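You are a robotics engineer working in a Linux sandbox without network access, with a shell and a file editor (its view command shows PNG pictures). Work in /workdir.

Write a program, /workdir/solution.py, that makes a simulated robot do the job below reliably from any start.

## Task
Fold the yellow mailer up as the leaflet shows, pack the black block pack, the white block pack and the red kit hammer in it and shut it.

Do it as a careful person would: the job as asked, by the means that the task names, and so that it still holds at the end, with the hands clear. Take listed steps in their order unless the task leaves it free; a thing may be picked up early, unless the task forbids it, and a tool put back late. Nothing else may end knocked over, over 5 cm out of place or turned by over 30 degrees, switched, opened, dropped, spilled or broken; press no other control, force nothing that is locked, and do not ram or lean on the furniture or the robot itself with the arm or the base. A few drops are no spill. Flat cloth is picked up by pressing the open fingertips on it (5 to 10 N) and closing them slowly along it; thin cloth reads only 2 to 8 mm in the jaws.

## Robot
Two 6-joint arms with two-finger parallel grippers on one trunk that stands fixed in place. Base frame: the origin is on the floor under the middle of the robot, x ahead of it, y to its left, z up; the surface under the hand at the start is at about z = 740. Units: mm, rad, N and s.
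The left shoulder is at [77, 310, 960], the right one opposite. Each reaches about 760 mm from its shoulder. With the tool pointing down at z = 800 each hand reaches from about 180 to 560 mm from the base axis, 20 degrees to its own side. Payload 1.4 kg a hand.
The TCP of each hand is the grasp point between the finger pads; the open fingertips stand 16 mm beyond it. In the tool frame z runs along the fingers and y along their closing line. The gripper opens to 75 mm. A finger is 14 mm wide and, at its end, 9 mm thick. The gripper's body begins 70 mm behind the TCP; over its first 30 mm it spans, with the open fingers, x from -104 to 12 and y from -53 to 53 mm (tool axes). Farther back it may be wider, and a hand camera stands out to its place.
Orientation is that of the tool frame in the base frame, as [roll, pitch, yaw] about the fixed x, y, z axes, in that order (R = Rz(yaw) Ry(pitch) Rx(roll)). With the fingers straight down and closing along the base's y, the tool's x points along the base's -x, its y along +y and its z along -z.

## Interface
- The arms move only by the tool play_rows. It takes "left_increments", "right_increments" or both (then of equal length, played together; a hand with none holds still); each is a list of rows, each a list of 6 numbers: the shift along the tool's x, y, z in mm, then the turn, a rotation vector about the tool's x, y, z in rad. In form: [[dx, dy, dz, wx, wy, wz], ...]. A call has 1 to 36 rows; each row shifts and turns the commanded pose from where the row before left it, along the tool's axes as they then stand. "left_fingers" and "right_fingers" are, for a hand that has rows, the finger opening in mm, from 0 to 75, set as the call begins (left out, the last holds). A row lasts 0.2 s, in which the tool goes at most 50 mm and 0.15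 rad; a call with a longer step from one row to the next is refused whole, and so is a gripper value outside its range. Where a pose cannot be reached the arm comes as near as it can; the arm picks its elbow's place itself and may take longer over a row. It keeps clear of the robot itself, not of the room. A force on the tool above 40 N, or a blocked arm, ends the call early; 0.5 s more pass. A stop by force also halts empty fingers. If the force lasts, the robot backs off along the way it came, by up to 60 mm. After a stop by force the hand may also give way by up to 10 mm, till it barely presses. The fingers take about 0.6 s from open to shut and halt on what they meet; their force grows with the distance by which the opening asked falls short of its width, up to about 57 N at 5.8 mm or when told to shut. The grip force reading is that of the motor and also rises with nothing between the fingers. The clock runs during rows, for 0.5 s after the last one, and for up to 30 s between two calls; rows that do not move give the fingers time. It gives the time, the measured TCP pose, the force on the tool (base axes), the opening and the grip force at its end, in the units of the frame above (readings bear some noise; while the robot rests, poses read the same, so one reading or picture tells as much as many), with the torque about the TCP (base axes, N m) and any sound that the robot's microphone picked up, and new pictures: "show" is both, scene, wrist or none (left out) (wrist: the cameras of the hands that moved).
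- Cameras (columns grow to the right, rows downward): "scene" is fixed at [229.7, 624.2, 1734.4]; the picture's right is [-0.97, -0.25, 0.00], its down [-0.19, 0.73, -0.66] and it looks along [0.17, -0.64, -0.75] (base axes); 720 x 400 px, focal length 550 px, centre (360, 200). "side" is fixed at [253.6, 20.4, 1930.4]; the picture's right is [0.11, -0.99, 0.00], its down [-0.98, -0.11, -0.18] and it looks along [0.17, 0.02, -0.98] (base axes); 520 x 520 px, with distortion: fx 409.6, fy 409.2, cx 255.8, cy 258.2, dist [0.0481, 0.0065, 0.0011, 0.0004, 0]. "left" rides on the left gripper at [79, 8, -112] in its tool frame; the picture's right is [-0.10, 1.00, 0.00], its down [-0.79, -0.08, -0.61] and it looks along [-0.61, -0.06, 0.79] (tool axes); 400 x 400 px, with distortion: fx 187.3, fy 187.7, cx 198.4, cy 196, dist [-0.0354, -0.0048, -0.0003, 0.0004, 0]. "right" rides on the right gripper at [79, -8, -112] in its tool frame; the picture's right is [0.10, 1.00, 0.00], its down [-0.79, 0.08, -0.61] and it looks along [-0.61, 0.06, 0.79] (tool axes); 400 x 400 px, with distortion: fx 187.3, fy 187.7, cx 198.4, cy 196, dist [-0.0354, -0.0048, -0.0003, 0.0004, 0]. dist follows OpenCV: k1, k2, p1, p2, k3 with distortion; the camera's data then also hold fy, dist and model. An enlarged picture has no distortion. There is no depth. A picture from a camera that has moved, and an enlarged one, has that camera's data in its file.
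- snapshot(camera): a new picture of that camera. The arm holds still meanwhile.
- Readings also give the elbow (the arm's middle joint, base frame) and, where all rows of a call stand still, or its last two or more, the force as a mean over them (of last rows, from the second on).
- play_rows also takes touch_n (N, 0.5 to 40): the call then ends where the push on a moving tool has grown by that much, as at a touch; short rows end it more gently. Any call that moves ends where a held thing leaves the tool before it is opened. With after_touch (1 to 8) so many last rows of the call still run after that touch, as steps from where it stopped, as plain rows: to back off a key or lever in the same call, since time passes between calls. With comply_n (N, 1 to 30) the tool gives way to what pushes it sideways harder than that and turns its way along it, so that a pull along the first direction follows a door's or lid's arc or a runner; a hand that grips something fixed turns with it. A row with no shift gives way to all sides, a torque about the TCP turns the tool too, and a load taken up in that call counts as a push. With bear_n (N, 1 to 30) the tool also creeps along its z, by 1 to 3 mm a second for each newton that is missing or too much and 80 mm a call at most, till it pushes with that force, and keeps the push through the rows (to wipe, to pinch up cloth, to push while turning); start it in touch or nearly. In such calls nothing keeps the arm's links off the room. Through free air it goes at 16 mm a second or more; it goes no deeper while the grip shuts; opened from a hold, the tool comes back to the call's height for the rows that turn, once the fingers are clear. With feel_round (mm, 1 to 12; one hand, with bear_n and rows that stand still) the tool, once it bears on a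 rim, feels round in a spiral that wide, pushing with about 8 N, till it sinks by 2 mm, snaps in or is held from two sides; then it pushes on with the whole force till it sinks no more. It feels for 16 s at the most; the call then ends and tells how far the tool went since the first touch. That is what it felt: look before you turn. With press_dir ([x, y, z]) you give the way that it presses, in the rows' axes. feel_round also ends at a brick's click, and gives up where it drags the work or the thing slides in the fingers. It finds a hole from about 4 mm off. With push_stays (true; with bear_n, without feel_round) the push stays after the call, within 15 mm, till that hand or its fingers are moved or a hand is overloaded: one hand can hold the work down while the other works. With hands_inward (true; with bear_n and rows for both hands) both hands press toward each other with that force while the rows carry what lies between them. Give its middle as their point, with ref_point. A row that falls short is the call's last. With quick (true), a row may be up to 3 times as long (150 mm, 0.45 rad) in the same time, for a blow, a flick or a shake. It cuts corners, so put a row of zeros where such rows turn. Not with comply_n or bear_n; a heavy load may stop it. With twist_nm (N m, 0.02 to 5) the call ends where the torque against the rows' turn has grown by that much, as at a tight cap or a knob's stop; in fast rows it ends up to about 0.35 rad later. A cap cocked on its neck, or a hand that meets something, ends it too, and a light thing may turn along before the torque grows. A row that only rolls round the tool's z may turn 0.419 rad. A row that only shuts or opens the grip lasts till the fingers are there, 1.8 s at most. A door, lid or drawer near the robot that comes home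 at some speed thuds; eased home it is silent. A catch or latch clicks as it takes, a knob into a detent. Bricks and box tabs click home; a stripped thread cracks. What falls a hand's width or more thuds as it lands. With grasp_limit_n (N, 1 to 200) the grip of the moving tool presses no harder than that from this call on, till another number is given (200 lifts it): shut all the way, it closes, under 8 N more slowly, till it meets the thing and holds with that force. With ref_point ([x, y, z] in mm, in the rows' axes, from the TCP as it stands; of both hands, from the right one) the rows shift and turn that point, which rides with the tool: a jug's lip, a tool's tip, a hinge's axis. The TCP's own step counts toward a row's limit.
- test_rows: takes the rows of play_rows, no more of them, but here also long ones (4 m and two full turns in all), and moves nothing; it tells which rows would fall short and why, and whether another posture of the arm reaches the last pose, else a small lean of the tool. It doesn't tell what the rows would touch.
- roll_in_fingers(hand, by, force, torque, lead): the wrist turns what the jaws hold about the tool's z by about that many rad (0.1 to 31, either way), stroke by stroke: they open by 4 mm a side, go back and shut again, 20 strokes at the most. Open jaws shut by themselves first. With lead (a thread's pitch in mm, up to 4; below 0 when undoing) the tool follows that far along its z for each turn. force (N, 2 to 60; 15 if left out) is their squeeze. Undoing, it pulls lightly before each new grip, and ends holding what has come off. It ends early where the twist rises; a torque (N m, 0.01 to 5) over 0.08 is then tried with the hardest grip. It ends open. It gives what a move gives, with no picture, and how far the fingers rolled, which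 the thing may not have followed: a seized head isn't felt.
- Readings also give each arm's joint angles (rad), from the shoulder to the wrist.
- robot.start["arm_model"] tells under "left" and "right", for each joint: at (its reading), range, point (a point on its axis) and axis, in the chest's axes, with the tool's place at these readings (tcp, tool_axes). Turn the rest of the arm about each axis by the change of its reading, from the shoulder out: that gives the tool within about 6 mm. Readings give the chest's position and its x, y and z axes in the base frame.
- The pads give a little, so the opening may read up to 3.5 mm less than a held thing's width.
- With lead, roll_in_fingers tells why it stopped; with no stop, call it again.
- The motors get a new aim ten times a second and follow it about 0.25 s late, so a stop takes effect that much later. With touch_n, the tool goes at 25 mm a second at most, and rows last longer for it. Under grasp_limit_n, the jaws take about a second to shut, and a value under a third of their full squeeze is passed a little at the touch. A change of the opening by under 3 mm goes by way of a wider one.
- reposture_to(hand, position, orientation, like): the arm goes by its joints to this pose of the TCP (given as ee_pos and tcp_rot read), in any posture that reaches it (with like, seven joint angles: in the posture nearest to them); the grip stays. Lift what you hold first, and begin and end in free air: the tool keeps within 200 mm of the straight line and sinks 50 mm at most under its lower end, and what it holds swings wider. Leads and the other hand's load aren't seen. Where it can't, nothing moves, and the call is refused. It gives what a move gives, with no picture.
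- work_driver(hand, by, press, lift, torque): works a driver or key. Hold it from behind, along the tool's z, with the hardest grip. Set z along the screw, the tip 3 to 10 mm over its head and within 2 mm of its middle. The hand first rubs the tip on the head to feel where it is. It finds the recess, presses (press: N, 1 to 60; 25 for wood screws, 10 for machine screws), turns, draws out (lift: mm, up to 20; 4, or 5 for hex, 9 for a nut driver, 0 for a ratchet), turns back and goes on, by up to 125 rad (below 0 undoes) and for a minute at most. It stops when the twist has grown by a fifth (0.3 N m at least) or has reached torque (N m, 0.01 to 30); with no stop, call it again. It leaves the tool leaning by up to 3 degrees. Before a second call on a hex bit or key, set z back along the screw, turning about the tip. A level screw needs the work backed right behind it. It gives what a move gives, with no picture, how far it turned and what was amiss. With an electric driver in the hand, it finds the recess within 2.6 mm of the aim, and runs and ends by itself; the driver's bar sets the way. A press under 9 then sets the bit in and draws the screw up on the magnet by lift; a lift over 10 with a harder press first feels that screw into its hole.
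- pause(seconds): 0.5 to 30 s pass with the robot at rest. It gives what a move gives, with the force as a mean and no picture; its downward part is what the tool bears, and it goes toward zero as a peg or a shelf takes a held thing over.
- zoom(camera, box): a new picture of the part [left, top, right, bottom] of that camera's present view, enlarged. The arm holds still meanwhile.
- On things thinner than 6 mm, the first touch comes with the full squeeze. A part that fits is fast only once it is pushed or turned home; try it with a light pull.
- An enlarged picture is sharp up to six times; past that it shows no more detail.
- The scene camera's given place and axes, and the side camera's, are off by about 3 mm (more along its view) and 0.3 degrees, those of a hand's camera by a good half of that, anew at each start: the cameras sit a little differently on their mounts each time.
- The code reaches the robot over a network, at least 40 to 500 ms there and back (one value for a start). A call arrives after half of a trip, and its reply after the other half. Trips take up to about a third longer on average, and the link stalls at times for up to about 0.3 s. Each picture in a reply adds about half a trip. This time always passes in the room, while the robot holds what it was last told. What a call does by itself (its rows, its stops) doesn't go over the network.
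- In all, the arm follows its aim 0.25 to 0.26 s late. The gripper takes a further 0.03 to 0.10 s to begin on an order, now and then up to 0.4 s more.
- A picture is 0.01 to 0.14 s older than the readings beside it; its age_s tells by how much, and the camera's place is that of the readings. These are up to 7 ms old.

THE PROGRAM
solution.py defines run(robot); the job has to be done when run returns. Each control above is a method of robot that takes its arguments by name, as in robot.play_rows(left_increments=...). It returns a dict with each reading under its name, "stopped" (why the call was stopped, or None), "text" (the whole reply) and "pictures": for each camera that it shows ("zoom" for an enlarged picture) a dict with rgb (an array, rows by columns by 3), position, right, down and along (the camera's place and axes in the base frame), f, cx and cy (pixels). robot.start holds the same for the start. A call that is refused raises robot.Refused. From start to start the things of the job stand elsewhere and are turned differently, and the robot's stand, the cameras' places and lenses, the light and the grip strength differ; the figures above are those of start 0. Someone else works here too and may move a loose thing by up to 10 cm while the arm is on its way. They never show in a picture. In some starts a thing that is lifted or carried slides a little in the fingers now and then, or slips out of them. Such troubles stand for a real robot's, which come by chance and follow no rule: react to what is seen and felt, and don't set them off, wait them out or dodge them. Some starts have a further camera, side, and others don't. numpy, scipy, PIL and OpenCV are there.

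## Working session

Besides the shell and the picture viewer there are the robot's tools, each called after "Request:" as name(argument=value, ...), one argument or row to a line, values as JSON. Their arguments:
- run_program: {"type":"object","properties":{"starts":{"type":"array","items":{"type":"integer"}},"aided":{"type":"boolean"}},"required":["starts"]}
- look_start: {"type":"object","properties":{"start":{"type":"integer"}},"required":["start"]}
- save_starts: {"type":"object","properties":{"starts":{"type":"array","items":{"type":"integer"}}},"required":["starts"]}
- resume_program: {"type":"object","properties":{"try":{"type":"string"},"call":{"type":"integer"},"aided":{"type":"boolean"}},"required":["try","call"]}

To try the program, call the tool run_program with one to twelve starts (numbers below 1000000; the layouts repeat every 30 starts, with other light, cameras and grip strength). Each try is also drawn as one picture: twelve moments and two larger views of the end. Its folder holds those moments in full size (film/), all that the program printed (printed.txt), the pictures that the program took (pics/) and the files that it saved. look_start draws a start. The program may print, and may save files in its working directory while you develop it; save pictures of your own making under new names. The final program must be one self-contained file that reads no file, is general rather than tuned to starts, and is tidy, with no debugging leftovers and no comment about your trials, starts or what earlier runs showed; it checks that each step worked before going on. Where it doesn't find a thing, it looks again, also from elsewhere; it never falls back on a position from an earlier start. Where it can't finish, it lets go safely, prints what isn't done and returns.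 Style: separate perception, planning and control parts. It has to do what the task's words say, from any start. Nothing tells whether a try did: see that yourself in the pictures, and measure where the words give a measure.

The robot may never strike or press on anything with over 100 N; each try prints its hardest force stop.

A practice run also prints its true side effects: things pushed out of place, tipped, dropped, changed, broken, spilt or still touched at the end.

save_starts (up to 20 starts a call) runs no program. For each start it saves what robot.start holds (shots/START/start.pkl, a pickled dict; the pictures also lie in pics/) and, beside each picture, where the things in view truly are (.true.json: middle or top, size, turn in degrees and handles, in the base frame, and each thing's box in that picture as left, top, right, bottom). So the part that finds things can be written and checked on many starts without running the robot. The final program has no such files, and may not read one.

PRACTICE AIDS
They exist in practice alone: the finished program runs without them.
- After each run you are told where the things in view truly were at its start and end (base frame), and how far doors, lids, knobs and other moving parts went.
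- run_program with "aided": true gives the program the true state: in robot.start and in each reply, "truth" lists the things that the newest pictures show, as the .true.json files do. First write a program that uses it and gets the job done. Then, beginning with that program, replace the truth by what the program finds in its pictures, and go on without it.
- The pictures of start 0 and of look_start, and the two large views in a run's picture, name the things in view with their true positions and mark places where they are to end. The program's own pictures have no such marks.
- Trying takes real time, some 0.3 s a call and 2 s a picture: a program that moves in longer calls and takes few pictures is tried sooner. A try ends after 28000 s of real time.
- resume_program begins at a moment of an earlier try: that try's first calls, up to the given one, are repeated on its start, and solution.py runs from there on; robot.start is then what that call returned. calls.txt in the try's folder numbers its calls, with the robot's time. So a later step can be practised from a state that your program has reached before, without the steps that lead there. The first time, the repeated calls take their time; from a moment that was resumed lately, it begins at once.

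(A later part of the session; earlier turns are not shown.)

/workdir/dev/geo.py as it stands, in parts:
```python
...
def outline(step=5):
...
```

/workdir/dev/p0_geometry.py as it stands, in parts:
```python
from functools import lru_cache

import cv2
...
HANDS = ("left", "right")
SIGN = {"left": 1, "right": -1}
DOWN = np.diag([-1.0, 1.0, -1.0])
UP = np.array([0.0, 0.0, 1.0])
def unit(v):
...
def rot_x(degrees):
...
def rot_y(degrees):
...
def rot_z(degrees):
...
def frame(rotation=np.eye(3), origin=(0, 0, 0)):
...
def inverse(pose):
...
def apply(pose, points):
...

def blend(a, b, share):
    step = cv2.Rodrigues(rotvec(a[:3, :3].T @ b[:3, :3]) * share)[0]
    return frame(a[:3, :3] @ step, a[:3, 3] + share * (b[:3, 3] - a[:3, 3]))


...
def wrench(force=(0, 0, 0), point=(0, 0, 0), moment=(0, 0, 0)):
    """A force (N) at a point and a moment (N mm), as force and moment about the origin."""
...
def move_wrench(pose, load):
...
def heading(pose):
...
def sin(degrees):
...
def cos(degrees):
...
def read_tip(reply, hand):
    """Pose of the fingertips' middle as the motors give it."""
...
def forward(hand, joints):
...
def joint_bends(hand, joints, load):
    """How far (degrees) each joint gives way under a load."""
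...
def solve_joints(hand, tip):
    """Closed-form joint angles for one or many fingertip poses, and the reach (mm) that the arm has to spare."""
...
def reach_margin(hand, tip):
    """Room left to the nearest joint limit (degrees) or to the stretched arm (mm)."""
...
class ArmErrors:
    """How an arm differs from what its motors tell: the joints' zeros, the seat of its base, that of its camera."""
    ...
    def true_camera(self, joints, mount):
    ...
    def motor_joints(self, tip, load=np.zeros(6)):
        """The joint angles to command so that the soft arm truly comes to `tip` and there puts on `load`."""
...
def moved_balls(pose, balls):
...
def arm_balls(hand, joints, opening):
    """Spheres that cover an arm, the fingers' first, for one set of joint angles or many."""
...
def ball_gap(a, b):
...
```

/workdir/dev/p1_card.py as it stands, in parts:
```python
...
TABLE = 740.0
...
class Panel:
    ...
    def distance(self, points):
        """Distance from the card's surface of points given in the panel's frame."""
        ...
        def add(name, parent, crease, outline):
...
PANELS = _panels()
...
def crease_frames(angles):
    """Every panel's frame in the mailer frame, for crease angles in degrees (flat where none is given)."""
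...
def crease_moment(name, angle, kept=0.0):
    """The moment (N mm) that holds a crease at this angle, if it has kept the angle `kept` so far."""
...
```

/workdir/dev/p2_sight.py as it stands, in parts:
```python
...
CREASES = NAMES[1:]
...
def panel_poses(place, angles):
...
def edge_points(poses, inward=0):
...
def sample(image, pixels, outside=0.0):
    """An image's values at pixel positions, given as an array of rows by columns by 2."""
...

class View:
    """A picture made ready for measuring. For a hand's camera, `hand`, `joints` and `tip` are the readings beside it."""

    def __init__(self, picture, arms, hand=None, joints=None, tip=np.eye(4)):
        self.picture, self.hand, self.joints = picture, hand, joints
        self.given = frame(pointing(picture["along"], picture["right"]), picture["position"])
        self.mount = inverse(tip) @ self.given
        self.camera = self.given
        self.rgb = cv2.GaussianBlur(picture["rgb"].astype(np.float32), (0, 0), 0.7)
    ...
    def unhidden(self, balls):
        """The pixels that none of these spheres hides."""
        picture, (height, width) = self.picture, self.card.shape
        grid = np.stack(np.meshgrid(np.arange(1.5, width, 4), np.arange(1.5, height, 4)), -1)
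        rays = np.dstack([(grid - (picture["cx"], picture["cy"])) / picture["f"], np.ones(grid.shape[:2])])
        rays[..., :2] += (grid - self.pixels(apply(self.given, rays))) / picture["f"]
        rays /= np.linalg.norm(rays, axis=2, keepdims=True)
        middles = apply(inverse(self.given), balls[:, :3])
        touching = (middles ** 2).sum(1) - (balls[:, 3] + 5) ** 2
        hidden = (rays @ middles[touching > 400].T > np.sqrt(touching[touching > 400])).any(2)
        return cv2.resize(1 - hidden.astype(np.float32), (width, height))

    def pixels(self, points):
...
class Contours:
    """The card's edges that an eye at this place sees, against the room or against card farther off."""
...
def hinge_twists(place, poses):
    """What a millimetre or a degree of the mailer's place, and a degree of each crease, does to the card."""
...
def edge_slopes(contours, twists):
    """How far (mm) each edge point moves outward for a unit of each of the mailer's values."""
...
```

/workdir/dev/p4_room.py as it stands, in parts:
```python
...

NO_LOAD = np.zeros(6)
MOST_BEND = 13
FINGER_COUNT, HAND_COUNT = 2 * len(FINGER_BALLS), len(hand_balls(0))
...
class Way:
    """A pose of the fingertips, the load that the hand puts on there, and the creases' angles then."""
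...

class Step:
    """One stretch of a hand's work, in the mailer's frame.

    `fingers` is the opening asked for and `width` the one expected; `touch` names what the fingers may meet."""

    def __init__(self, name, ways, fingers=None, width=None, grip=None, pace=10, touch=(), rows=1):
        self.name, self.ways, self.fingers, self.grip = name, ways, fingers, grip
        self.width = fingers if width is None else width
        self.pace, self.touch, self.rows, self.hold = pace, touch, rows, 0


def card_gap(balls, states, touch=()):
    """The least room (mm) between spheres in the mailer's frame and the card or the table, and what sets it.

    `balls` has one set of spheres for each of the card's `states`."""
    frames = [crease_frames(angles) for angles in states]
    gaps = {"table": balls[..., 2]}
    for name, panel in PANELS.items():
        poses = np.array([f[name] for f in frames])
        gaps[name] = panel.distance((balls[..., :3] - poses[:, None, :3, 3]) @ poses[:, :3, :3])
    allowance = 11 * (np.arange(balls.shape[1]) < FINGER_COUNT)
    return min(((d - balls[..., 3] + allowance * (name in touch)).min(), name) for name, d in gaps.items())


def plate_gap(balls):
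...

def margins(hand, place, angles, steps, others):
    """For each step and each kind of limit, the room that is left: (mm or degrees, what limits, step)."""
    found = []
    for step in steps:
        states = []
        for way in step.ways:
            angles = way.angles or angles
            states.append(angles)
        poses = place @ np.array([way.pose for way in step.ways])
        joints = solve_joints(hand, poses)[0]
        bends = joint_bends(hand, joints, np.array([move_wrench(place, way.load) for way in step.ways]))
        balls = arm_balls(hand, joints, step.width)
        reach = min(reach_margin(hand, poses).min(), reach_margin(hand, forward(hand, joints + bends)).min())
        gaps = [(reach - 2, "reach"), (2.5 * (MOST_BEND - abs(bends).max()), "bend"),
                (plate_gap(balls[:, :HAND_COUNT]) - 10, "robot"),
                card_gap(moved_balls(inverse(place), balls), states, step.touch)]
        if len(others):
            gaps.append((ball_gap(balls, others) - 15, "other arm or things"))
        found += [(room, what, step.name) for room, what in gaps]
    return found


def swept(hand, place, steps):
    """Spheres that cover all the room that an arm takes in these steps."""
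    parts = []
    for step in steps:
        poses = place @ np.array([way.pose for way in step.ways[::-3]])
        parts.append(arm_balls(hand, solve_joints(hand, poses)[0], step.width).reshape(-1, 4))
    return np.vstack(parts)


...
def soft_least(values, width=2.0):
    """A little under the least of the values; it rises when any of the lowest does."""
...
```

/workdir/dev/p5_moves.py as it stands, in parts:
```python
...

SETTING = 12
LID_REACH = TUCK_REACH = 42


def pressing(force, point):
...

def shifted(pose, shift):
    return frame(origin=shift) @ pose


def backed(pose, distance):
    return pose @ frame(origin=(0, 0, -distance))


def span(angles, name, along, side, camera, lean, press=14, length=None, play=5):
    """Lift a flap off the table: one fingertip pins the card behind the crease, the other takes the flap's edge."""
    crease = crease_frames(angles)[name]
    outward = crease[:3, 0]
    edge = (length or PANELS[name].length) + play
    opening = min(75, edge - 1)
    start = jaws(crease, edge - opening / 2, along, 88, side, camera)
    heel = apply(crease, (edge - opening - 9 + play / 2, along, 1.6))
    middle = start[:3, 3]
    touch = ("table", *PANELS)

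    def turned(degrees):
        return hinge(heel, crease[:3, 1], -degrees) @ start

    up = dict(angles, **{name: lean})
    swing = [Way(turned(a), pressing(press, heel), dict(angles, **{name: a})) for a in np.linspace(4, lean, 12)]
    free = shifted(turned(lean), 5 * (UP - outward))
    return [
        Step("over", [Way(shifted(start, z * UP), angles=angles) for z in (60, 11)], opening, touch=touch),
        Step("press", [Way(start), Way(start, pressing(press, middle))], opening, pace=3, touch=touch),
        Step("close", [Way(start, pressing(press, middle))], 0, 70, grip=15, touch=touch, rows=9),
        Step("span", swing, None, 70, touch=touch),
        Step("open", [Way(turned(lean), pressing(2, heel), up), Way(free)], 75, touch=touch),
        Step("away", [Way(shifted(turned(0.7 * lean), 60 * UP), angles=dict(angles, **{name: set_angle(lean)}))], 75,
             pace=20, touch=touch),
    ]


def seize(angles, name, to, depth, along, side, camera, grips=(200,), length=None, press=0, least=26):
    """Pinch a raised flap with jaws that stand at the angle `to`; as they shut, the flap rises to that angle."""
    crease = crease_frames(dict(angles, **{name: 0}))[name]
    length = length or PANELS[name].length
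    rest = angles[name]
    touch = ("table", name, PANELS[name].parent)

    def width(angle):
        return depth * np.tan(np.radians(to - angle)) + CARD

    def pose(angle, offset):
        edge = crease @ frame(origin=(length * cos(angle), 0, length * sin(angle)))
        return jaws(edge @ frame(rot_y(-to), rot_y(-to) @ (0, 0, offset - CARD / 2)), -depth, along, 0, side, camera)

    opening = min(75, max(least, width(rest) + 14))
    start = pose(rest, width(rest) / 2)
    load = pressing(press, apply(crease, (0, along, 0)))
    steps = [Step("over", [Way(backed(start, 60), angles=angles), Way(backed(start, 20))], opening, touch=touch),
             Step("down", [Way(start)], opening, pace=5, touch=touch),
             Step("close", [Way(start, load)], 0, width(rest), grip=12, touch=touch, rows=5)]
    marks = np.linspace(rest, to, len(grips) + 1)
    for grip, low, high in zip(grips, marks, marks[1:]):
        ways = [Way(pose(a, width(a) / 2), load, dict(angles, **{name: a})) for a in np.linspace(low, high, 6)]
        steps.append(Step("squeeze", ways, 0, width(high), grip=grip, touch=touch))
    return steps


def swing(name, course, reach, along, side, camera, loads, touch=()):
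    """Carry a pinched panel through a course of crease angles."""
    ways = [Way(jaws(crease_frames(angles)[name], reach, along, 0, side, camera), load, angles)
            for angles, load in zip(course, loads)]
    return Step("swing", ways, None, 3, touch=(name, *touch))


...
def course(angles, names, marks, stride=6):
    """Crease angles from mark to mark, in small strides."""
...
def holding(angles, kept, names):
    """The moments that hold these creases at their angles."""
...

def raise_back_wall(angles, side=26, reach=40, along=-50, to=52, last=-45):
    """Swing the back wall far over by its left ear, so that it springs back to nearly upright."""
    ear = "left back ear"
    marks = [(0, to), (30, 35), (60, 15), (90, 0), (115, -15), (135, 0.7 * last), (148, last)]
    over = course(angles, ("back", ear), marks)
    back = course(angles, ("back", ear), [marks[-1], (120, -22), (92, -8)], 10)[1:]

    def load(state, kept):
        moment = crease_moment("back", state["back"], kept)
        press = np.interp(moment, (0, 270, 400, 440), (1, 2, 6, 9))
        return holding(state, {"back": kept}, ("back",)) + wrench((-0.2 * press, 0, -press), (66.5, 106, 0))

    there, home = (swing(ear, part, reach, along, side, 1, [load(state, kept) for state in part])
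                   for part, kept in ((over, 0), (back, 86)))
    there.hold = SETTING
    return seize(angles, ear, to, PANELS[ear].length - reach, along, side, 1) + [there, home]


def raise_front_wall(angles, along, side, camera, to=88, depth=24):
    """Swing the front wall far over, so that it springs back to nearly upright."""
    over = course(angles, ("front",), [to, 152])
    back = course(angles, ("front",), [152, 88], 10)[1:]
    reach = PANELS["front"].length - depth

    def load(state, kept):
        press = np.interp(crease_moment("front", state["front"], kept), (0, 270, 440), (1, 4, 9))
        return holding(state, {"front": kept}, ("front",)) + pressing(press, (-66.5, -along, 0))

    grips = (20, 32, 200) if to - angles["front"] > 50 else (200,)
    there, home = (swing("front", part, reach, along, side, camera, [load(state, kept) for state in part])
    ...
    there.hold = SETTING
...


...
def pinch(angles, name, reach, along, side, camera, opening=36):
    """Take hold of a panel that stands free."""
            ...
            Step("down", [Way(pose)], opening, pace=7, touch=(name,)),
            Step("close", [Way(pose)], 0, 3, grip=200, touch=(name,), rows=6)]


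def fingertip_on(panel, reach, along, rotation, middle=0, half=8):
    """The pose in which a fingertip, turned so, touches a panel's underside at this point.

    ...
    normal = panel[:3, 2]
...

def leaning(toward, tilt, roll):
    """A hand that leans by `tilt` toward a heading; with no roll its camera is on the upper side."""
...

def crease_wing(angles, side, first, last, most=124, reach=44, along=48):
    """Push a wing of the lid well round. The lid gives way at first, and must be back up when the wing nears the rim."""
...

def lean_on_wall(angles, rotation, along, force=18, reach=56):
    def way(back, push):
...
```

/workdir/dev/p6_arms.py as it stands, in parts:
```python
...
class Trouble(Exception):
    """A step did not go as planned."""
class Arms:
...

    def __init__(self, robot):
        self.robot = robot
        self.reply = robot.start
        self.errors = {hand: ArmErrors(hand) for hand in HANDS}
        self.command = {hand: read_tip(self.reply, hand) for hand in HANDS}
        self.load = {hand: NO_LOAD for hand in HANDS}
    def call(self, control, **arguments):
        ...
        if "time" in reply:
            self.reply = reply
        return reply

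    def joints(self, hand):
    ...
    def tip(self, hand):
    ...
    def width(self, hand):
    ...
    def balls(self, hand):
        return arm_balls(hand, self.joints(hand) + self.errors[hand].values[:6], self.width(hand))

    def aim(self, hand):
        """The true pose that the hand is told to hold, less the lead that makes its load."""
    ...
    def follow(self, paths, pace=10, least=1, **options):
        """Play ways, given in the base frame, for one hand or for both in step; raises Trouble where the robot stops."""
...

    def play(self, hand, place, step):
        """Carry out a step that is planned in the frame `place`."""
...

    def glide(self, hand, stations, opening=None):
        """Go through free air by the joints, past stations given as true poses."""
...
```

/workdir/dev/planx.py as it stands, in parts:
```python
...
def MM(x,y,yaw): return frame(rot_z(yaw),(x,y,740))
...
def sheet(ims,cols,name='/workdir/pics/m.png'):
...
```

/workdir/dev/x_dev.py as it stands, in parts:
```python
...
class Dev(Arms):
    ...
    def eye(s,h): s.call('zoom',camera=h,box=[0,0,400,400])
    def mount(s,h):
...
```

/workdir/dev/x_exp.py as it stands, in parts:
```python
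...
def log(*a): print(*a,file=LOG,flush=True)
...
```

View /workdir/pics/m.png

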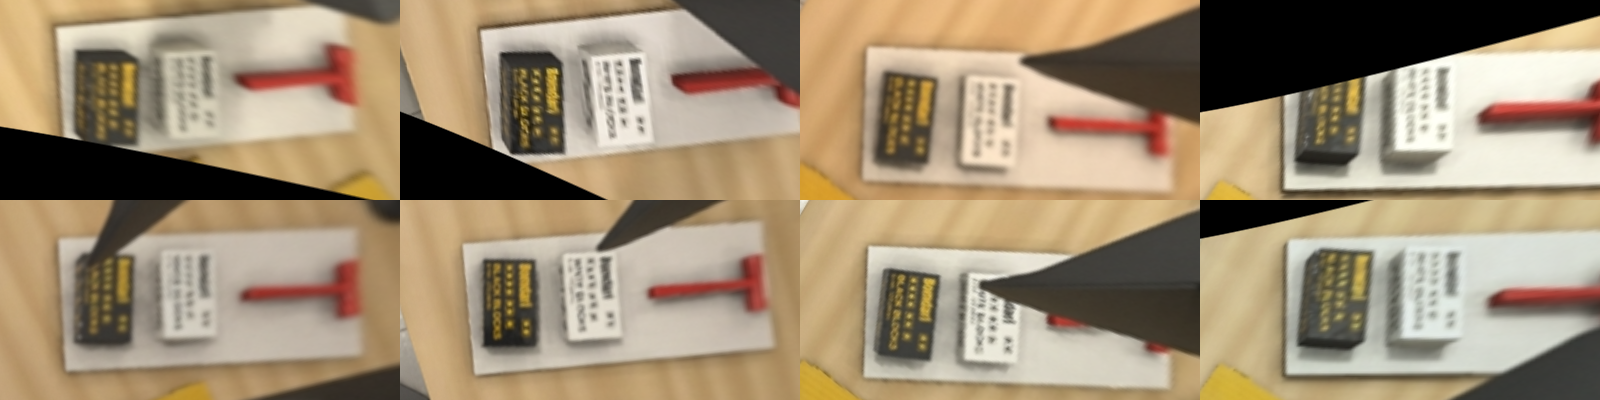

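```bash
cd /workdir; cat > dev/p3_things.py <<'E'


# ---------------------------------------------------------------- perception: the things on the table

def disc(diameter):
    size = 2 * int(diameter / 2) + 1
    return cv2.getStructuringElement(cv2.MORPH_ELLIPSE, (size, size))


def closed(image, diameter):
    return cv2.morphologyEx(image.astype(np.float32), cv2.MORPH_CLOSE, disc(diameter))


def opened(image, diameter):
    return cv2.morphologyEx(image.astype(np.float32), cv2.MORPH_OPEN, disc(diameter))


def level_grid(low, high, height, cell):
    """Points of a level plane; rows run along x and columns along y."""
    x, y = np.meshgrid(np.arange(low[0], high[0], cell), np.arange(low[1], high[1], cell), indexing="ij")
    return np.dstack([x, y, np.full(x.shape, height)])


def from_above(view, grid):
    """A view's colours on a level grid, and where it sees that grid well."""
    pixels, ray = view.pixels(grid), grid - view.camera[:3, 3]
    steep = -ray[..., 2] > 0.55 * np.linalg.norm(ray, axis=2)
    return sample(view.rgb, pixels) + 1, (sample(view.clear, pixels) > 0.99) & steep


def looks_red(rgb, cell):
    return (rgb[..., 0] > 1.9 * rgb[..., 1]) & (rgb[..., 2] > 0.55 * rgb[..., 1])


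def looks_black(rgb, cell):
    """Dark and grey, with yellow print on it."""
    bright = np.percentile(rgb[..., 1][rgb[..., 1] > 2], 85) if rgb.max() > 2 else 255
    dark = (rgb.max(2) < 0.52 * bright) & (rgb[..., 2] > 0.55 * rgb[..., 0])
    yellow = rgb[..., 2] < 0.62 * np.minimum(rgb[..., 0], rgb[..., 1])
    return closed((dark | yellow) * closed(dark, 30 / cell), 6 / cell)


def looks_white(rgb, cell):
    """White, with dark print on it."""
    ground = closed(rgb, 14 / cell)
    strokes = (rgb[..., 1] < 0.84 * ground[..., 1]) & (ground[..., 2] > 0.76 * ground[..., 0]) & (ground[..., 1] > 90)
    return opened(closed(strokes & ~looks_red(rgb, cell), 15 / cell), 15 / cell)


class Item:
    """A thing to pack. Its x axis runs along it; `shape` and `face` are rectangles (x from, x to, half the width)."""

    def __init__(self, looks, shape, face, face_height, grip_at):
        self.looks, self.shape, self.face, self.face_height, self.grip_at = looks, shape, face, face_height, grip_at
        self.width = 2 * shape[0][2]
        self.outline = np.array([(x, y, 0) for low, high, half in shape for y in (-half, half)
                                 for x in np.linspace(low, high, int((high - low) / 15) + 2)])

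    def pattern(self, yaw, cell):
        """Weights that favour the thing's face and shun a rim around it."""
        points = level_grid((-80, -80), (80.1, 80.1), 0, cell) @ rot_z(yaw)
        beyond = np.min([np.maximum(abs(points[..., 0] - (low + high) / 2) - (high - low) / 2, abs(points[..., 1]) - half)
                         for low, high, half in self.face], 0)
        inside = np.clip(0.5 - beyond / cell, 0, 1)
        rim = (1 - inside) * (beyond < 11)
        return (inside / inside.sum() - rim / rim.sum()).astype(np.float32) / 2

    def find(self, views, ground, low, high):
        """Its pose, if it lies at the height `ground` between two corners, and how well it fits, up to 1."""
        yaws = np.arange(0, 180 * len(self.shape), 6)
        for cell in (2.5, 1):
            grid = level_grid(np.subtract(low, 80), np.add(high, 80), ground + self.face_height, cell)
            votes = [((2.0 * self.looks(rgb, cell) - 1) * seen, seen) for rgb, seen in (from_above(v, grid) for v in views)]
            evidence = (sum(vote for vote, _ in votes) / np.maximum(sum(seen for _, seen in votes), 1)).astype(np.float32)
            found = []
            for yaw in yaws:
                scores = cv2.matchTemplate(evidence, self.pattern(yaw, cell), cv2.TM_CCORR)
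                found.append((scores.max(), yaw, np.unravel_index(scores.argmax(), scores.shape)))
            score, yaw, index = max(found)
            middle = low + cell * np.array(index)
            low, high, yaws = middle - 5, middle + 5, yaw + np.arange(-6, 6.1, 1.5)
        return frame(rot_z(yaw), (*middle, ground)), score


ITEMS = {
    "black block pack": Item(looks_black, [(-44, 44, 27)], [(-45, 45, 28)], 10, 0),
    "white block pack": Item(looks_white, [(-44, 44, 27)], [(-40, 40, 23)], 17, 0),
    "red kit hammer": Item(looks_red, [(-60, 44, 5), (44, 60, 29)], [(-60, 44, 6), (44, 60, 29)], 8, 16),
}


class Clutter:
    """What else stands on the table: all that has not the table's colour. Cloth is high, and the leaflet leans back."""

    CORNER, CELL = np.array([150, -850]), 5

    def __init__(self, views, place):
        grid = level_grid(self.CORNER, (900, 550), TABLE, self.CELL)
        local = apply(inverse(place), grid) * (1, 1, 0)
        off_card = np.min([panel.distance(apply(inverse(panel.flat), local)) for panel in PANELS.values()], 0)
        on_table = grid[..., 0] > place[0, 3] - 135
        bare, cloth = np.zeros((2, *on_table.shape))
        for view in views:
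            rgb, seen = from_above(view, grid)
            tint = np.log(rgb[..., :2] / rgb[..., 2:])
            around = seen & on_table & (off_card > 15) & (off_card < 45)
            if around.sum() > 150:
                bare += seen * (np.linalg.norm(tint - np.median(tint[around], 0), axis=2) < 0.22)
                cloth += seen * (sample(view.card, view.pixels(grid)) - 0.5)
        taken = opened((bare == 0) & on_table & (off_card > 9), 3) > 0
        behind = taken & (grid[..., 0] > place[0, 3] + 250) & (abs(grid[..., 1] - place[1, 3] + 70) < 130)
        self.back = grid[behind][:, 0].min(initial=900)
        self.layers = [(height, self.CELL * (cv2.distanceTransform(np.uint8(~cells), cv2.DIST_L2, 5) - 0.5))
                       for height, cells in ((27, taken), (65, opened(taken & (cloth > 0), 7) > 0))]

    def gap(self, balls):
        """The least room (mm) between these spheres and the clutter."""
        balls = balls.reshape(-1, 4)
        cells = np.clip(np.rint((balls[:, :2] - self.CORNER) / self.CELL).astype(int), 0, np.array(self.layers[0][1].shape) - 1)
        gaps = [np.hypot(np.maximum(beside[tuple(cells.T)], 0), np.maximum(balls[:, 2] - TABLE - height, 0))
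                for height, beside in self.layers]
        gaps.append(0.9 * (self.back + 0.4 * (balls[:, 2] - TABLE) - balls[:, 0]))
        return (np.min(gaps, 0) - balls[:, 3]).min()
E
cat > /tmp/t3.py <<'E'
exec(open('/workdir/dev/planx.py').read())
T={t['name']:t for f in glob.glob(f'/workdir/shots/3/pics/*.true.json') for t in json.load(open(f))['things']}
V=pickle.load(open(f'/workdir/runs/085_start3/views.pkl','rb')); F=pickle.load(open('/tmp/full_085_start3.pkl','rb')); E={h:ArmErrors(h,F[h]) for h in HANDS}; G=MM(330,-202,-5)@inverse(F['M'])
vs=[View(v['c'],arm_balls(v['h'],v['q'],75),v['h'],v['q'],v['tip']) for v in V]
for v in vs: v.camera=G@E[v.hand].true_camera(v.joints,v.mount)
for name,it in ITEMS.items():
    t=T[name]; print(name,t['centre'],t['yaw'],{k:v for k,v in t.items() if k not in('centre','yaw','box','name')}); out=[]; t0=time.time()
    for v in vs:
        g=level_grid(np.array(t['centre'][:2])-50,np.array(t['centre'][:2])+50,760,10)
        if from_above(v,g)[1].mean()>.6:
            p,s=it.find([v],748,np.array([280,-50]),np.array([700,450])); out.append('%d,%d,%d:%.2f'%(*(p[:2,3]-t['centre'][:2]),(heading(p)-t['yaw']+90)%180-90,s))
    print(' '.join(out),time.time()-t0)
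C=Clutter(vs[::4],MM(330,-202,-5)); print(C.back)
im=np.dstack([(C.layers[0][1]<0)*255,(C.layers[1][1]<0)*255,0*C.layers[0][1]])[::-1,::-1].astype(np.uint8); sheet([cv2.resize(im,None,fx=2,fy=2)],1)
E
OMP_NUM_THREADS=1 python3 /tmp/t3.py
```

```text
black block pack [358.0, 154.0, 756.0] -68.0 {'size': [88.0, 54.0, 17.0], 'tilt': 0, 'foot_top_z': [748.0, 765.0]}
5,-2,0:0.58 4,-1,-4:0.62 -2,-28,84:0.46 22,-19,89:0.28 2,2,-1:0.55 4,-11,-1:0.61 8,-8,-2:0.74 0.8236503601074219
white block pack [433.0, 193.0, 756.0] -64.0 {'size': [88.0, 54.0, 17.0], 'tilt': 0, 'foot_top_z': [748.0, 765.0]}
-5,7,-35:0.35 -13,17,25:0.28 -3,-124,-86:0.27 -119,-224,26:0.26 119,-79,85:0.26 0.5350539684295654
red kit hammer [547.0, 252.0, 756.0] 27.0 {'size': [120.0, 58.0, 16.0], 'tilt': 1, 'foot_top_z': [747.0, 764.0]}
0,-3,1:0.49 5,6,1:0.51 0.2821640968322754
730.0
```

View /workdir/pics/m.png

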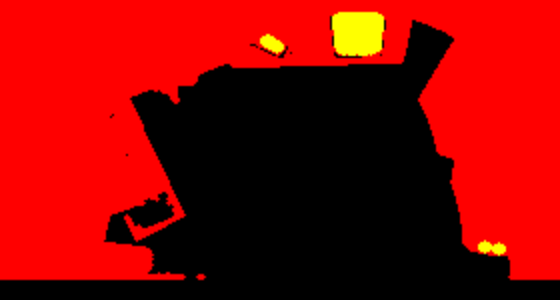

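```bash
cd /workdir; python3 - <<'E'
s=open('dev/p2_sight.py').read()
s=s.replace('''        middles = apply(inverse(self.given), balls[:, :3])
        touching = (middles ** 2).sum(1) - (balls[:, 3] + 5) ** 2
        hidden = (rays @ middles[touching > 400].T > np.sqrt(touching[touching > 400])).any(2)
        return cv2.resize(1 - hidden.astype(np.float32), (width, height))
''','''        return cv2.resize(np.float32(~hidden_by(balls, self.given, rays)), (width, height))
''').replace("        rays /= np.linalg.norm(rays, axis=2, keepdims=True)\n","")
s=s.replace('''class View:''','''def hidden_by(balls, camera, rays):
    """Which of these rays, given in the camera's axes, pass through a sphere."""
    middles = apply(inverse(camera), balls[:, :3])
    grazing = (middles ** 2).sum(1) - (balls[:, 3] + 5) ** 2
    rays = rays / np.linalg.norm(rays, axis=-1, keepdims=True)
    return (rays @ middles[grazing > 400].T > np.sqrt(grazing[grazing > 400])).any(-1)


class View:''')
open('dev/p2_sight.py','w').write(s)
s=open('dev/p3_things.py').read()
s=s.replace('''                bare += seen * (np.linalg.norm(tint - np.median(tint[around], 0), axis=2) < 0.22)
''','''                alike = np.linalg.norm(tint - np.median(tint[around], 0), axis=2) < 0.22
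                lit = rgb[..., 1] > 0.55 * np.median(rgb[around][:, 1])
                bare += seen * opened(alike & lit | (off_card < 9) | ~seen, 7)
''')
open('dev/p3_things.py','w').write(s)

s=open('dev/p4_room.py').read()
a=s.index('class Step:'); b=s.index('def card_gap(')
s=s[:a]+'''class Step:
    """One stretch of a hand's work, in the mailer's frame.

    `fingers` is the opening asked for and `width` the one expected; `touch` names what the fingers may meet.
    After the step the hand waits for `hold` seconds, and its opening has to lie within `holds`."""

    def __init__(self, name, ways, fingers=None, width=None, grip=None, pace=10, touch=(), rows=1, hold=0, holds=None):
        self.name, self.ways, self.fingers, self.grip = name, ways, fingers, grip
        self.width = fingers if width is None else width
        self.pace, self.touch, self.rows, self.hold, self.holds = pace, touch, rows, hold, holds


'''+s[b:]
a=s.index('def margins('); b=s.index('def swept(')
s=s[:a]+'''class Room:
    """What one arm has to keep clear of: the card, the robot, the clutter, the other arm and the things to pack."""

    def __init__(self, errors, place, angles, clutter, arm=NO_BALLS, things=NO_BALLS):
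        self.hand, self.errors, self.place, self.angles = errors.hand, errors, place, angles
        self.clutter, self.arm, self.things = clutter, arm, things

    def changed(self, **changes):
        room = copy(self)
        vars(room).update(changes)
        return room

    def gaps(self, balls, states, touch=()):
        gaps = [(plate_gap(balls[:, :HAND_COUNT]) - 10, "the robot"),
                card_gap(moved_balls(inverse(self.place), balls), states, touch)]
        if self.clutter:
            gaps.append((self.clutter.gap(balls[:, FINGER_COUNT * ("clutter" in touch):]), "clutter"))
        if len(self.arm):
            gaps.append((ball_gap(balls, self.arm) - 15, "the other arm"))
        if len(self.things):
            gaps.append((ball_gap(balls, self.things), "a thing"))
        return gaps

    def reach(self, poses, loads=NO_LOAD):
        """The room left to the arm's limits, both where it truly is and where it is told to be."""
        told = forward(self.hand, self.errors.motor_joints(poses, loads))
        return np.minimum(reach_margin(self.hand, poses), reach_margin(self.hand, told))

    def margins(self, steps):
        """For each step and each kind of limit, the room that is left: (mm or degrees, what limits, step)."""
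        found, angles = [], self.angles
        for step in steps:
            states = []
            for way in step.ways:
                angles = way.angles or angles
                states.append(angles)
            poses = self.place @ np.array([way.pose for way in step.ways])
            loads = np.array([move_wrench(self.place, way.load) for way in step.ways])
            joints = solve_joints(self.hand, poses)[0]
            gaps = [(self.reach(poses, loads).min(), "reach"),
                    (2.5 * (MOST_BEND - abs(joint_bends(self.hand, joints, loads)).max()), "the arm's softness"),
                    *self.gaps(arm_balls(self.hand, joints, step.width), states, step.touch)]
            found += [(room, what, step.name) for room, what in gaps]
        return found

    def score(self, steps):
        return soft_least([room for room, *_ in self.margins(steps)])

    def clearance(self, joints, opening, cargo=NO_BALLS):
        """The least room (mm) around the arm in any of these postures, with `cargo` riding on the hand."""
        balls = np.concatenate([arm_balls(self.hand, joints, opening), moved_balls(forward(self.hand, joints), cargo)], 1)
        return min(self.gaps(balls, [self.angles]))[0]

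    def route(self, start, end, opening, cargo=NO_BALLS):
        """Stations on a short and clear way between two poses, with the joints going straight from one to the next."""
        def near(pose):
            return [pose, backed(pose, 50), *(shifted(pose, z * UP) for z in (50, 110, 180))]

        out = SIGN[self.hand]
        high = [frame(rot_z(-out * swing) @ rot_y(-tilt) @ DOWN, (60 + r * cos(swing), out * (300 - r * sin(swing)), z))
                for swing in (0, 35, 65) for r, z, tilt in ((250, 1010, 10), (330, 1090, 30), (380, 940, 25))]
        poses = np.array(near(start) + near(end) + high)
        joints, usable = solve_joints(self.hand, poses)[0], self.reach(poses) > 6
        usable[[0, 5]] = True

        def length(a, b):
            return abs((joints[a] - joints[b]) * (1, 1, 1, 0.6, 0.6, 0.4)).max()

        @lru_cache(None)
        def room(a, b):
            return self.clearance(np.linspace(joints[a], joints[b], 3 + int(length(a, b) / 2.5)), opening, cargo)

        paths = {tuple(dict.fromkeys((0, a, b, c, 5))) for a in range(5) for b in (0, *range(10, len(poses))) for c in range(5, 10)}
        paths = sorted((path for path in paths if usable[list(path)].all() and path[-1] == 5),
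                       key=lambda path: sum(length(a, b) + 3 for a, b in zip(path, path[1:])))
        for wanted in (22, 12, 5, -4):
            for path in paths:
                if all(room(a, b) > min(wanted, room(a, a) - 2, room(b, b) - 2) and min(room(b, b) - wanted, b != 5) >= 0
                       for a, b in zip(path, path[1:])):
                    return poses[list(path[1:])]
        return None


def viewpoints(room, mount, target, scatter, distances, count):
    """Up to `count` free poses from which the hand's camera sees the surroundings of a point past its fingers."""
    random, tries = np.random.default_rng(0), 25 * count
    tilts = np.c_[random.uniform(0, 360, tries), 66 * random.random(tries) ** 0.7, random.uniform(0, 360, tries)]
    poses = np.tile(np.eye(4), (tries, 1, 1))
    poses[:, :3, :3] = Rotation.from_euler("ZYZ", tilts, degrees=True).as_matrix() @ DOWN
    sight_line = mount[:3, 3] + np.outer(random.uniform(*distances, tries), PAST_FINGERS)
    poses[:, :3, 3] = target + random.uniform(-1, 1, (tries, 3)) * scatter - np.einsum("nij,nj->ni", poses[:, :3, :3], sight_line)
    free = (pose for pose in poses[room.reach(poses) > 12] if room.clearance(solve_joints(room.hand, pose[None])[0], 75) > 35)
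    return list(islice(free, count))


def information(room, mount, pose):
    """What a picture from this pose would tell about the mailer's place and creases, and how many edge points it has."""
    camera, poses = pose @ mount, panel_poses(room.place, room.angles)
    contours = Contours(poses, camera[:3, 3])
    rays = apply(inverse(camera), contours.points)
    arms = np.vstack([arm_balls(room.hand, solve_joints(room.hand, pose)[0], 75), room.arm])
    shown = (abs(rays[:, :2]).max(1) < rays[:, 2]) & ~hidden_by(arms, camera, rays)
    slopes = edge_slopes(contours, hinge_twists(room.place, poses))
    weights = shown * np.where(contours.free, 1, 0.3) / (3 * (0.5 + (rays[:, 2] / 370) ** 2))
    return slopes.T * weights @ slopes, shown.sum()


def telling_views(room, mount, start, variance, count):
    """The poses whose pictures, together, leave least doubt about the mailer."""
    top = edge_points(panel_poses(room.place, room.angles))[:, 2].max()
    target = (*room.place[:2, 3], 0.7 * TABLE + 0.3 * top)
    choices = [(pose, information(room, mount, pose)[0]) for pose in viewpoints(room, mount, target, (50, 70, 30), (230, 400), 45)]
    known, chosen = np.linalg.inv(variance), [start]
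    enough = np.r_[0.3, 0.3, 0.3, 0.15, 0.15, 0.15, np.full(len(CREASES), 0.8)] ** 2

    def cost(choice):
        travel = abs(np.subtract(*solve_joints(room.hand, np.array([choice[0], chosen[-1]]))[0])).max()
        return np.log(np.diag(np.linalg.inv(known + choice[1])) + enough).sum() + travel / 150

    while choices and len(chosen) <= count:
        pose, gained = min(choices, key=cost)
        choices = [choice for choice in choices if gap(choice[0] @ mount, pose @ mount)[0] > 100]
        known = known + gained
        chosen.append(pose)
    return chosen[1:]


def varied_views(room, mount, count):
    """Poses that see the flat blank from postures as unlike as can be, in an order that makes short moves."""
    poses = [pose for pose in viewpoints(room, mount, apply(room.place, (40, 0, 0)), (110, 140, 0), (210, 390), 110)
             if information(room, mount, pose)[1] > 75]
    joints = solve_joints(room.hand, np.array(poses))[0]
    apart = cdist(*[joints * (1, 1, 1, 1, 1, 0.5)] * 2)
    chosen = [apart.sum(1).argmin()]
    while len(chosen) < min(count, len(poses)):
        chosen.append(apart[chosen].min(0).argmax())
    order = [chosen.pop(0)]
    while chosen:
        order.append(chosen.pop(apart[order[-1], chosen].argmin()))
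    return [poses[index] for index in order]


'''+s[b:]
s=s.replace('NO_LOAD = np.zeros(6)\n','NO_LOAD, NO_BALLS = np.zeros(6), np.zeros((0, 4))\nPAST_FINGERS = unit((-0.27, 0, 0.96))\n')
open('dev/p4_room.py','w').write(s)

s=open('dev/p0_geometry.py').read()
s=s.replace('from functools import lru_cache\n','from copy import copy\nfrom functools import lru_cache\nfrom itertools import islice\n')
s=s.replace('def blend(a, b, share):','''def shifted(pose, shift):
    return frame(origin=shift) @ pose


def backed(pose, distance):
    return pose @ frame(origin=(0, 0, -distance))


def blend(a, b, share):''')
open('dev/p0_geometry.py','w').write(s)

s=open('dev/p5_moves.py').read()
def cut(name):
    global s
    a=s.index('def %s('%name); b=s.find('\n\n\ndef ',a); s=s[:a]+(s[b+3:] if b>0 else '')
for n in('shifted','backed','crease_wing','raise_back_wall','lean_on_wall'): cut(n)
s=s.replace('SETTING = 12\n','SETTING = 12\nON_CARD = (0.5, 6.5)\nBACK_EAR = "left back ear"\n')
s=s.replace("0, 70, grip=15, touch=touch, rows=9),","0, 70, grip=15, touch=touch, rows=9, holds=(50, 80)),")
s=s.replace("grip=grip, touch=touch))\n    return steps","grip=grip, touch=touch))\n    steps[-1].holds = (0.5, 12)\n    return steps")
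s=s.replace('return Step("swing", ways, None, 3, touch=(name, *touch))','return Step("swing", ways, None, 3, touch=(name, *touch), holds=(0.5, 12))')
s=s.replace("grip=200, touch=(name,), rows=6)]","grip=200, touch=(name,), rows=6, holds=ON_CARD)]")
s=s.replace('def raise_front_wall(','''def swing_back_wall(marks, angles, side, kept=0, stride=6):
    """Carry the back wall by its pinched left ear past marks of the wall's and the ear's angles."""
    def load(state):
        press = np.interp(crease_moment("back", state["back"], kept), (0, 270, 400, 440), (1, 2, 6, 9))
        return holding(state, {"back": kept}, ("back",)) + wrench((-0.2 * press, 0, -press), (66.5, 106, 0))

    states = course(angles, ("back", BACK_EAR), marks, stride)
    return swing(BACK_EAR, states, 40, -50, side, 1, [load(state) for state in states])


def seize_back_wall(angles, side):
    """The steps that pinch the back wall's left ear, and the wall's and the ear's angles then."""
    to = max(angles[BACK_EAR] + 3, np.interp(angles["back"], (0, 30), (52, 35)))
    return seize(angles, BACK_EAR, to, PANELS[BACK_EAR].length - 40, -50, side, 1), (angles["back"], to)


def lift_back_wall(angles, side):
    """Bend the back wall up a little, which takes the lid off the table and makes the blank shorter."""
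    steps, start = seize_back_wall(angles, side)
    return steps + [swing_back_wall([start, (35, 35), (78, 28)], angles, side),
                    swing_back_wall([(78, 28), (38, 38)], angles, side, kept=36)]


def raise_back_wall(angles, side):
    """Swing the back wall far over by its left ear, so that it springs back to nearly upright."""
    steps, start = seize_back_wall(angles, side)
    marks = [(30, 35), (60, 15), (90, 0), (115, -15), (135, -32), (148, -45)]
    further = swing_back_wall([(148, -45), (154, -45)], angles, side, stride=2)
    for way in further.ways:
        way.load = pressing(3, (66.5, 106, 0))
    return steps + [swing_back_wall([start] + [mark for mark in marks if mark[0] > start[0] + 12], angles, side), further,
                    Step("ease", further.ways[::-1], None, 3, pace=6, touch=further.touch),
                    swing_back_wall([(142, -40), (120, -22), (92, -8)], angles, side, kept=86, stride=10)]


def lean_on_wall(angles, rotation, along=-45, force=18, reach=56):
    """Press on the back wall while the other hand holds it folded over, and let go of it again."""
    def way(back, push):
        state = dict(angles, back=back, lid=min(0, 1.8 * (150 - back)))
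        panel = crease_frames(state)["back"]
        load = wrench(push * np.array([-sin(11), 0, -cos(11)]), apply(panel, (reach, along, 0)))
        return Way(fingertip_on(panel, reach, along, rotation), load, state)

    start, touch = way(138, 0).pose, ("back", "lid")
    lean = [way(back, push) for back, push in zip(np.linspace(142, 158, 5), np.linspace(8, force, 5))]
    return [Step("over", [Way(backed(start, d), angles=dict(angles, back=140)) for d in (60, 12)], 0, touch=touch),
            Step("touch", [way(140, 5), lean[0]], 0, pace=4, touch=touch),
            Step("lean", lean[1:], 0, pace=4, touch=touch, hold=SETTING),
            Step("off", [way(150, 8), way(142, 2), Way(start), Way(backed(start, 70))], 0, pace=6, touch=touch)]


def raise_front_wall(''')
s=s.replace('def fingertip_on(','''def hold_front_wall(angles, along, side, camera, to):
    """Pinch the front wall and set it upright, so that the hand can hold and carry the box."""
    states = course(angles, ("front",), [angles["front"], to + 0.01])
    return pinch(angles, "front", 47, along, side, camera) + [swing("front", states, 47, along, side, camera, [NO_LOAD] * len(states))]


def drag(shift, rotation, force=9):
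    """Slide the flat blank over the table under the shut fingertips."""
    start, touch = frame(rotation, (0, 0, 3)), ("table", *PANELS)
    end = shifted(start, shift)

    def way(pose, press, pull=0):
        return Way(pose, wrench(pull * unit(shift) - press * UP, pose[:3, 3]))

    return [Step("over", [Way(shifted(start, z * UP)) for z in (60, 10)], 0, touch=touch),
            Step("press", [Way(start), way(start, force)], 0, pace=3, touch=touch),
            Step("drag", [way(pose, force, 0.4 * force) for pose in (start, end)], 0, pace=8, touch=touch),
            Step("off", [way(end, force / 2), Way(end), Way(shifted(end, 50 * UP))], 0, touch=touch)]


def fingertip_on(''')
s=s.rstrip()+'''


# ---------------------------------------------------------------- planning: the moves that pack

def grip_on(item, pitch, flip, lean=0):
    """The fingertips' pose in an item's frame when they hold it low down, leaning by `pitch` along it."""
    rotation = rot_x(lean) @ rot_z(180 * flip) @ rot_y(-pitch) @ DOWN
    lowest = abs(rotation[2]) @ (7, item.width / 2 + 8, 0)
    return frame(rotation, (item.grip_at + 6 * rotation[0, 2], 0, lowest + 1))


def item_balls(item, pose):
    """Spheres along an item's outline."""
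    return moved_balls(pose, np.c_[item.outline + (0, 0, 11), np.full(len(item.outline), 2)])


def pick_up(item, pose, pitch, flip, lean):
    grip, opening = pose @ grip_on(item, pitch, flip, lean), max(36, item.width + 15)
    touch, holds = ("table", "floor", "clutter"), (item.width - 6, item.width + 5)
    return [Step("over", [Way(shifted(grip, 55 * UP))], opening, touch=touch),
            Step("down", [Way(shifted(grip, z * UP)) for z in (25, 0)], opening, pace=6, touch=touch),
            Step("close", [Way(grip)], 0, item.width, grip=35, touch=touch, rows=7, holds=holds),
            Step("lift", [Way(shifted(grip, z * UP)) for z in (15, 55)], None, item.width, touch=touch, holds=holds)]


def put_down(item, pose, pitch, flip):
    grip, opening = pose @ grip_on(item, pitch, flip), max(26, item.width + 8)
    touch, holds = ("table", "floor"), (item.width - 6, item.width + 5)
    high = shifted(grip, (98 - pose[2, 3]) * UP)
    return [Step("over", [Way(high)], None, item.width, touch=touch, holds=holds),
            Step("down", [Way(blend(grip, high, share)) for share in (0.7, 0.4, 0.15)] + [Way(grip, pressing(1.5, grip[:3, 3]))],
                 None, item.width, pace=7, touch=touch),
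            Step("open", [Way(grip)], opening, touch=touch, rows=3),
            Step("away", [Way(blend(grip, high, share)) for share in (0.3, 1)], opening, touch=touch)]


def pull_nearer(item, pose, way_round, tilt, roll, distance):
    """Hook two fingers behind an item that lies too far off, and pull it across its length."""
    toward = np.array([0, way_round, 0])
    behind = item.width / 2 + 15 + 14 * np.tan(np.radians(tilt))
    start = pose @ frame(leaning(90 * way_round, tilt, roll), (item.grip_at, -way_round * behind, 4 + 7 * sin(tilt)))
    end, touch = shifted(start, (distance + 8) * pose[:3, :3] @ toward), ("table", "clutter")
    clear = shifted(end, -10 * pose[:3, :3] @ toward)
    return [Step("over", [Way(shifted(start, 50 * UP))], 40, touch=touch),
            Step("down", [Way(start)], 40, pace=6, touch=touch),
            Step("pull", [Way(blend(start, end, share)) for share in (0.3, 0.6, 1)], 40, pace=6, touch=touch),
            Step("away", [Way(clear), Way(shifted(clear, 50 * UP))], 40, touch=touch)]
'''
open('dev/p5_moves.py','w').write(s)

s=open('dev/p6_arms.py').read()
s=s.replace('''    def __init__(self, robot):
        self.robot = robot
        self.reply = robot.start
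        self.errors = {hand: ArmErrors(hand) for hand in HANDS}
''','''    def __init__(self, robot, errors):
        self.robot, self.reply, self.errors, self.heard = robot, robot.start, errors, ""
''').replace('''            self.reply = reply
''','''            self.reply = reply
            self.heard += "".join(line for line in reply["text"].splitlines() if line.startswith("heard"))
''').replace('self.errors[hand].values[:6]','self.errors[hand].zeros')
s=s.replace('''    def aim(self, hand):''','''    def view(self, camera, picture):
        """A picture that was taken just now, made ready for measuring."""
        arms = np.vstack([arm_balls(hand, self.joints(hand), self.width(hand)) if hand == camera else self.balls(hand)
                          for hand in HANDS])
        if camera not in HANDS:
            return View(picture, arms)
        view = View(picture, arms, camera, self.joints(camera), read_tip(self.reply, camera))
        view.camera = self.errors[camera].true_camera(view.joints, view.mount)
        return view

    def snapshot(self, camera):
        return self.view(camera, self.call("snapshot", camera=camera)["pictures"][camera])

    def aim(self, hand):''')
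a=s.index('    def play('); b=s.index('    def glide(')
s=s[:a]+'''    def play(self, place, **steps):
        """Carry out a step, planned in the frame `place`, for one hand or one for each, and check how it ends."""
        options, paths = {}, {}
        for hand, step in steps.items():
            paths[hand] = [Way(place @ way.pose, move_wrench(place, way.load)) for way in step.ways]
            if step.fingers is not None:
                options[hand + "_fingers"] = float(step.fingers)
            if step.grip:
                options["grasp_limit_n"] = step.grip
        self.follow(paths, min(step.pace for step in steps.values()), max(step.rows for step in steps.values()), **options)
        for hand, step in steps.items():
            if step.holds and not step.holds[0] < self.width(hand) < step.holds[1]:
                raise Trouble(f"the {hand} fingers do not hold what they should")
            if gap(self.aim(hand), self.tip(hand))[0] > 45:
                raise Trouble(f"the {hand} hand is held back")
            if step.hold:
                self.call("pause", seconds=step.hold)

'''+s[b:]
open('dev/p6_arms.py','w').write(s)
E
grep -h -i "heard" runs/07*/log.txt | head -3; grep -n "bend = joint_bends" dev/p6_arms.py
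```

```text
   TEXT heard: click, click
   TEXT heard: click, click
54:            bend = joint_bends(hand, joints - bend + self.errors[hand].zeros, self.load[hand])
```

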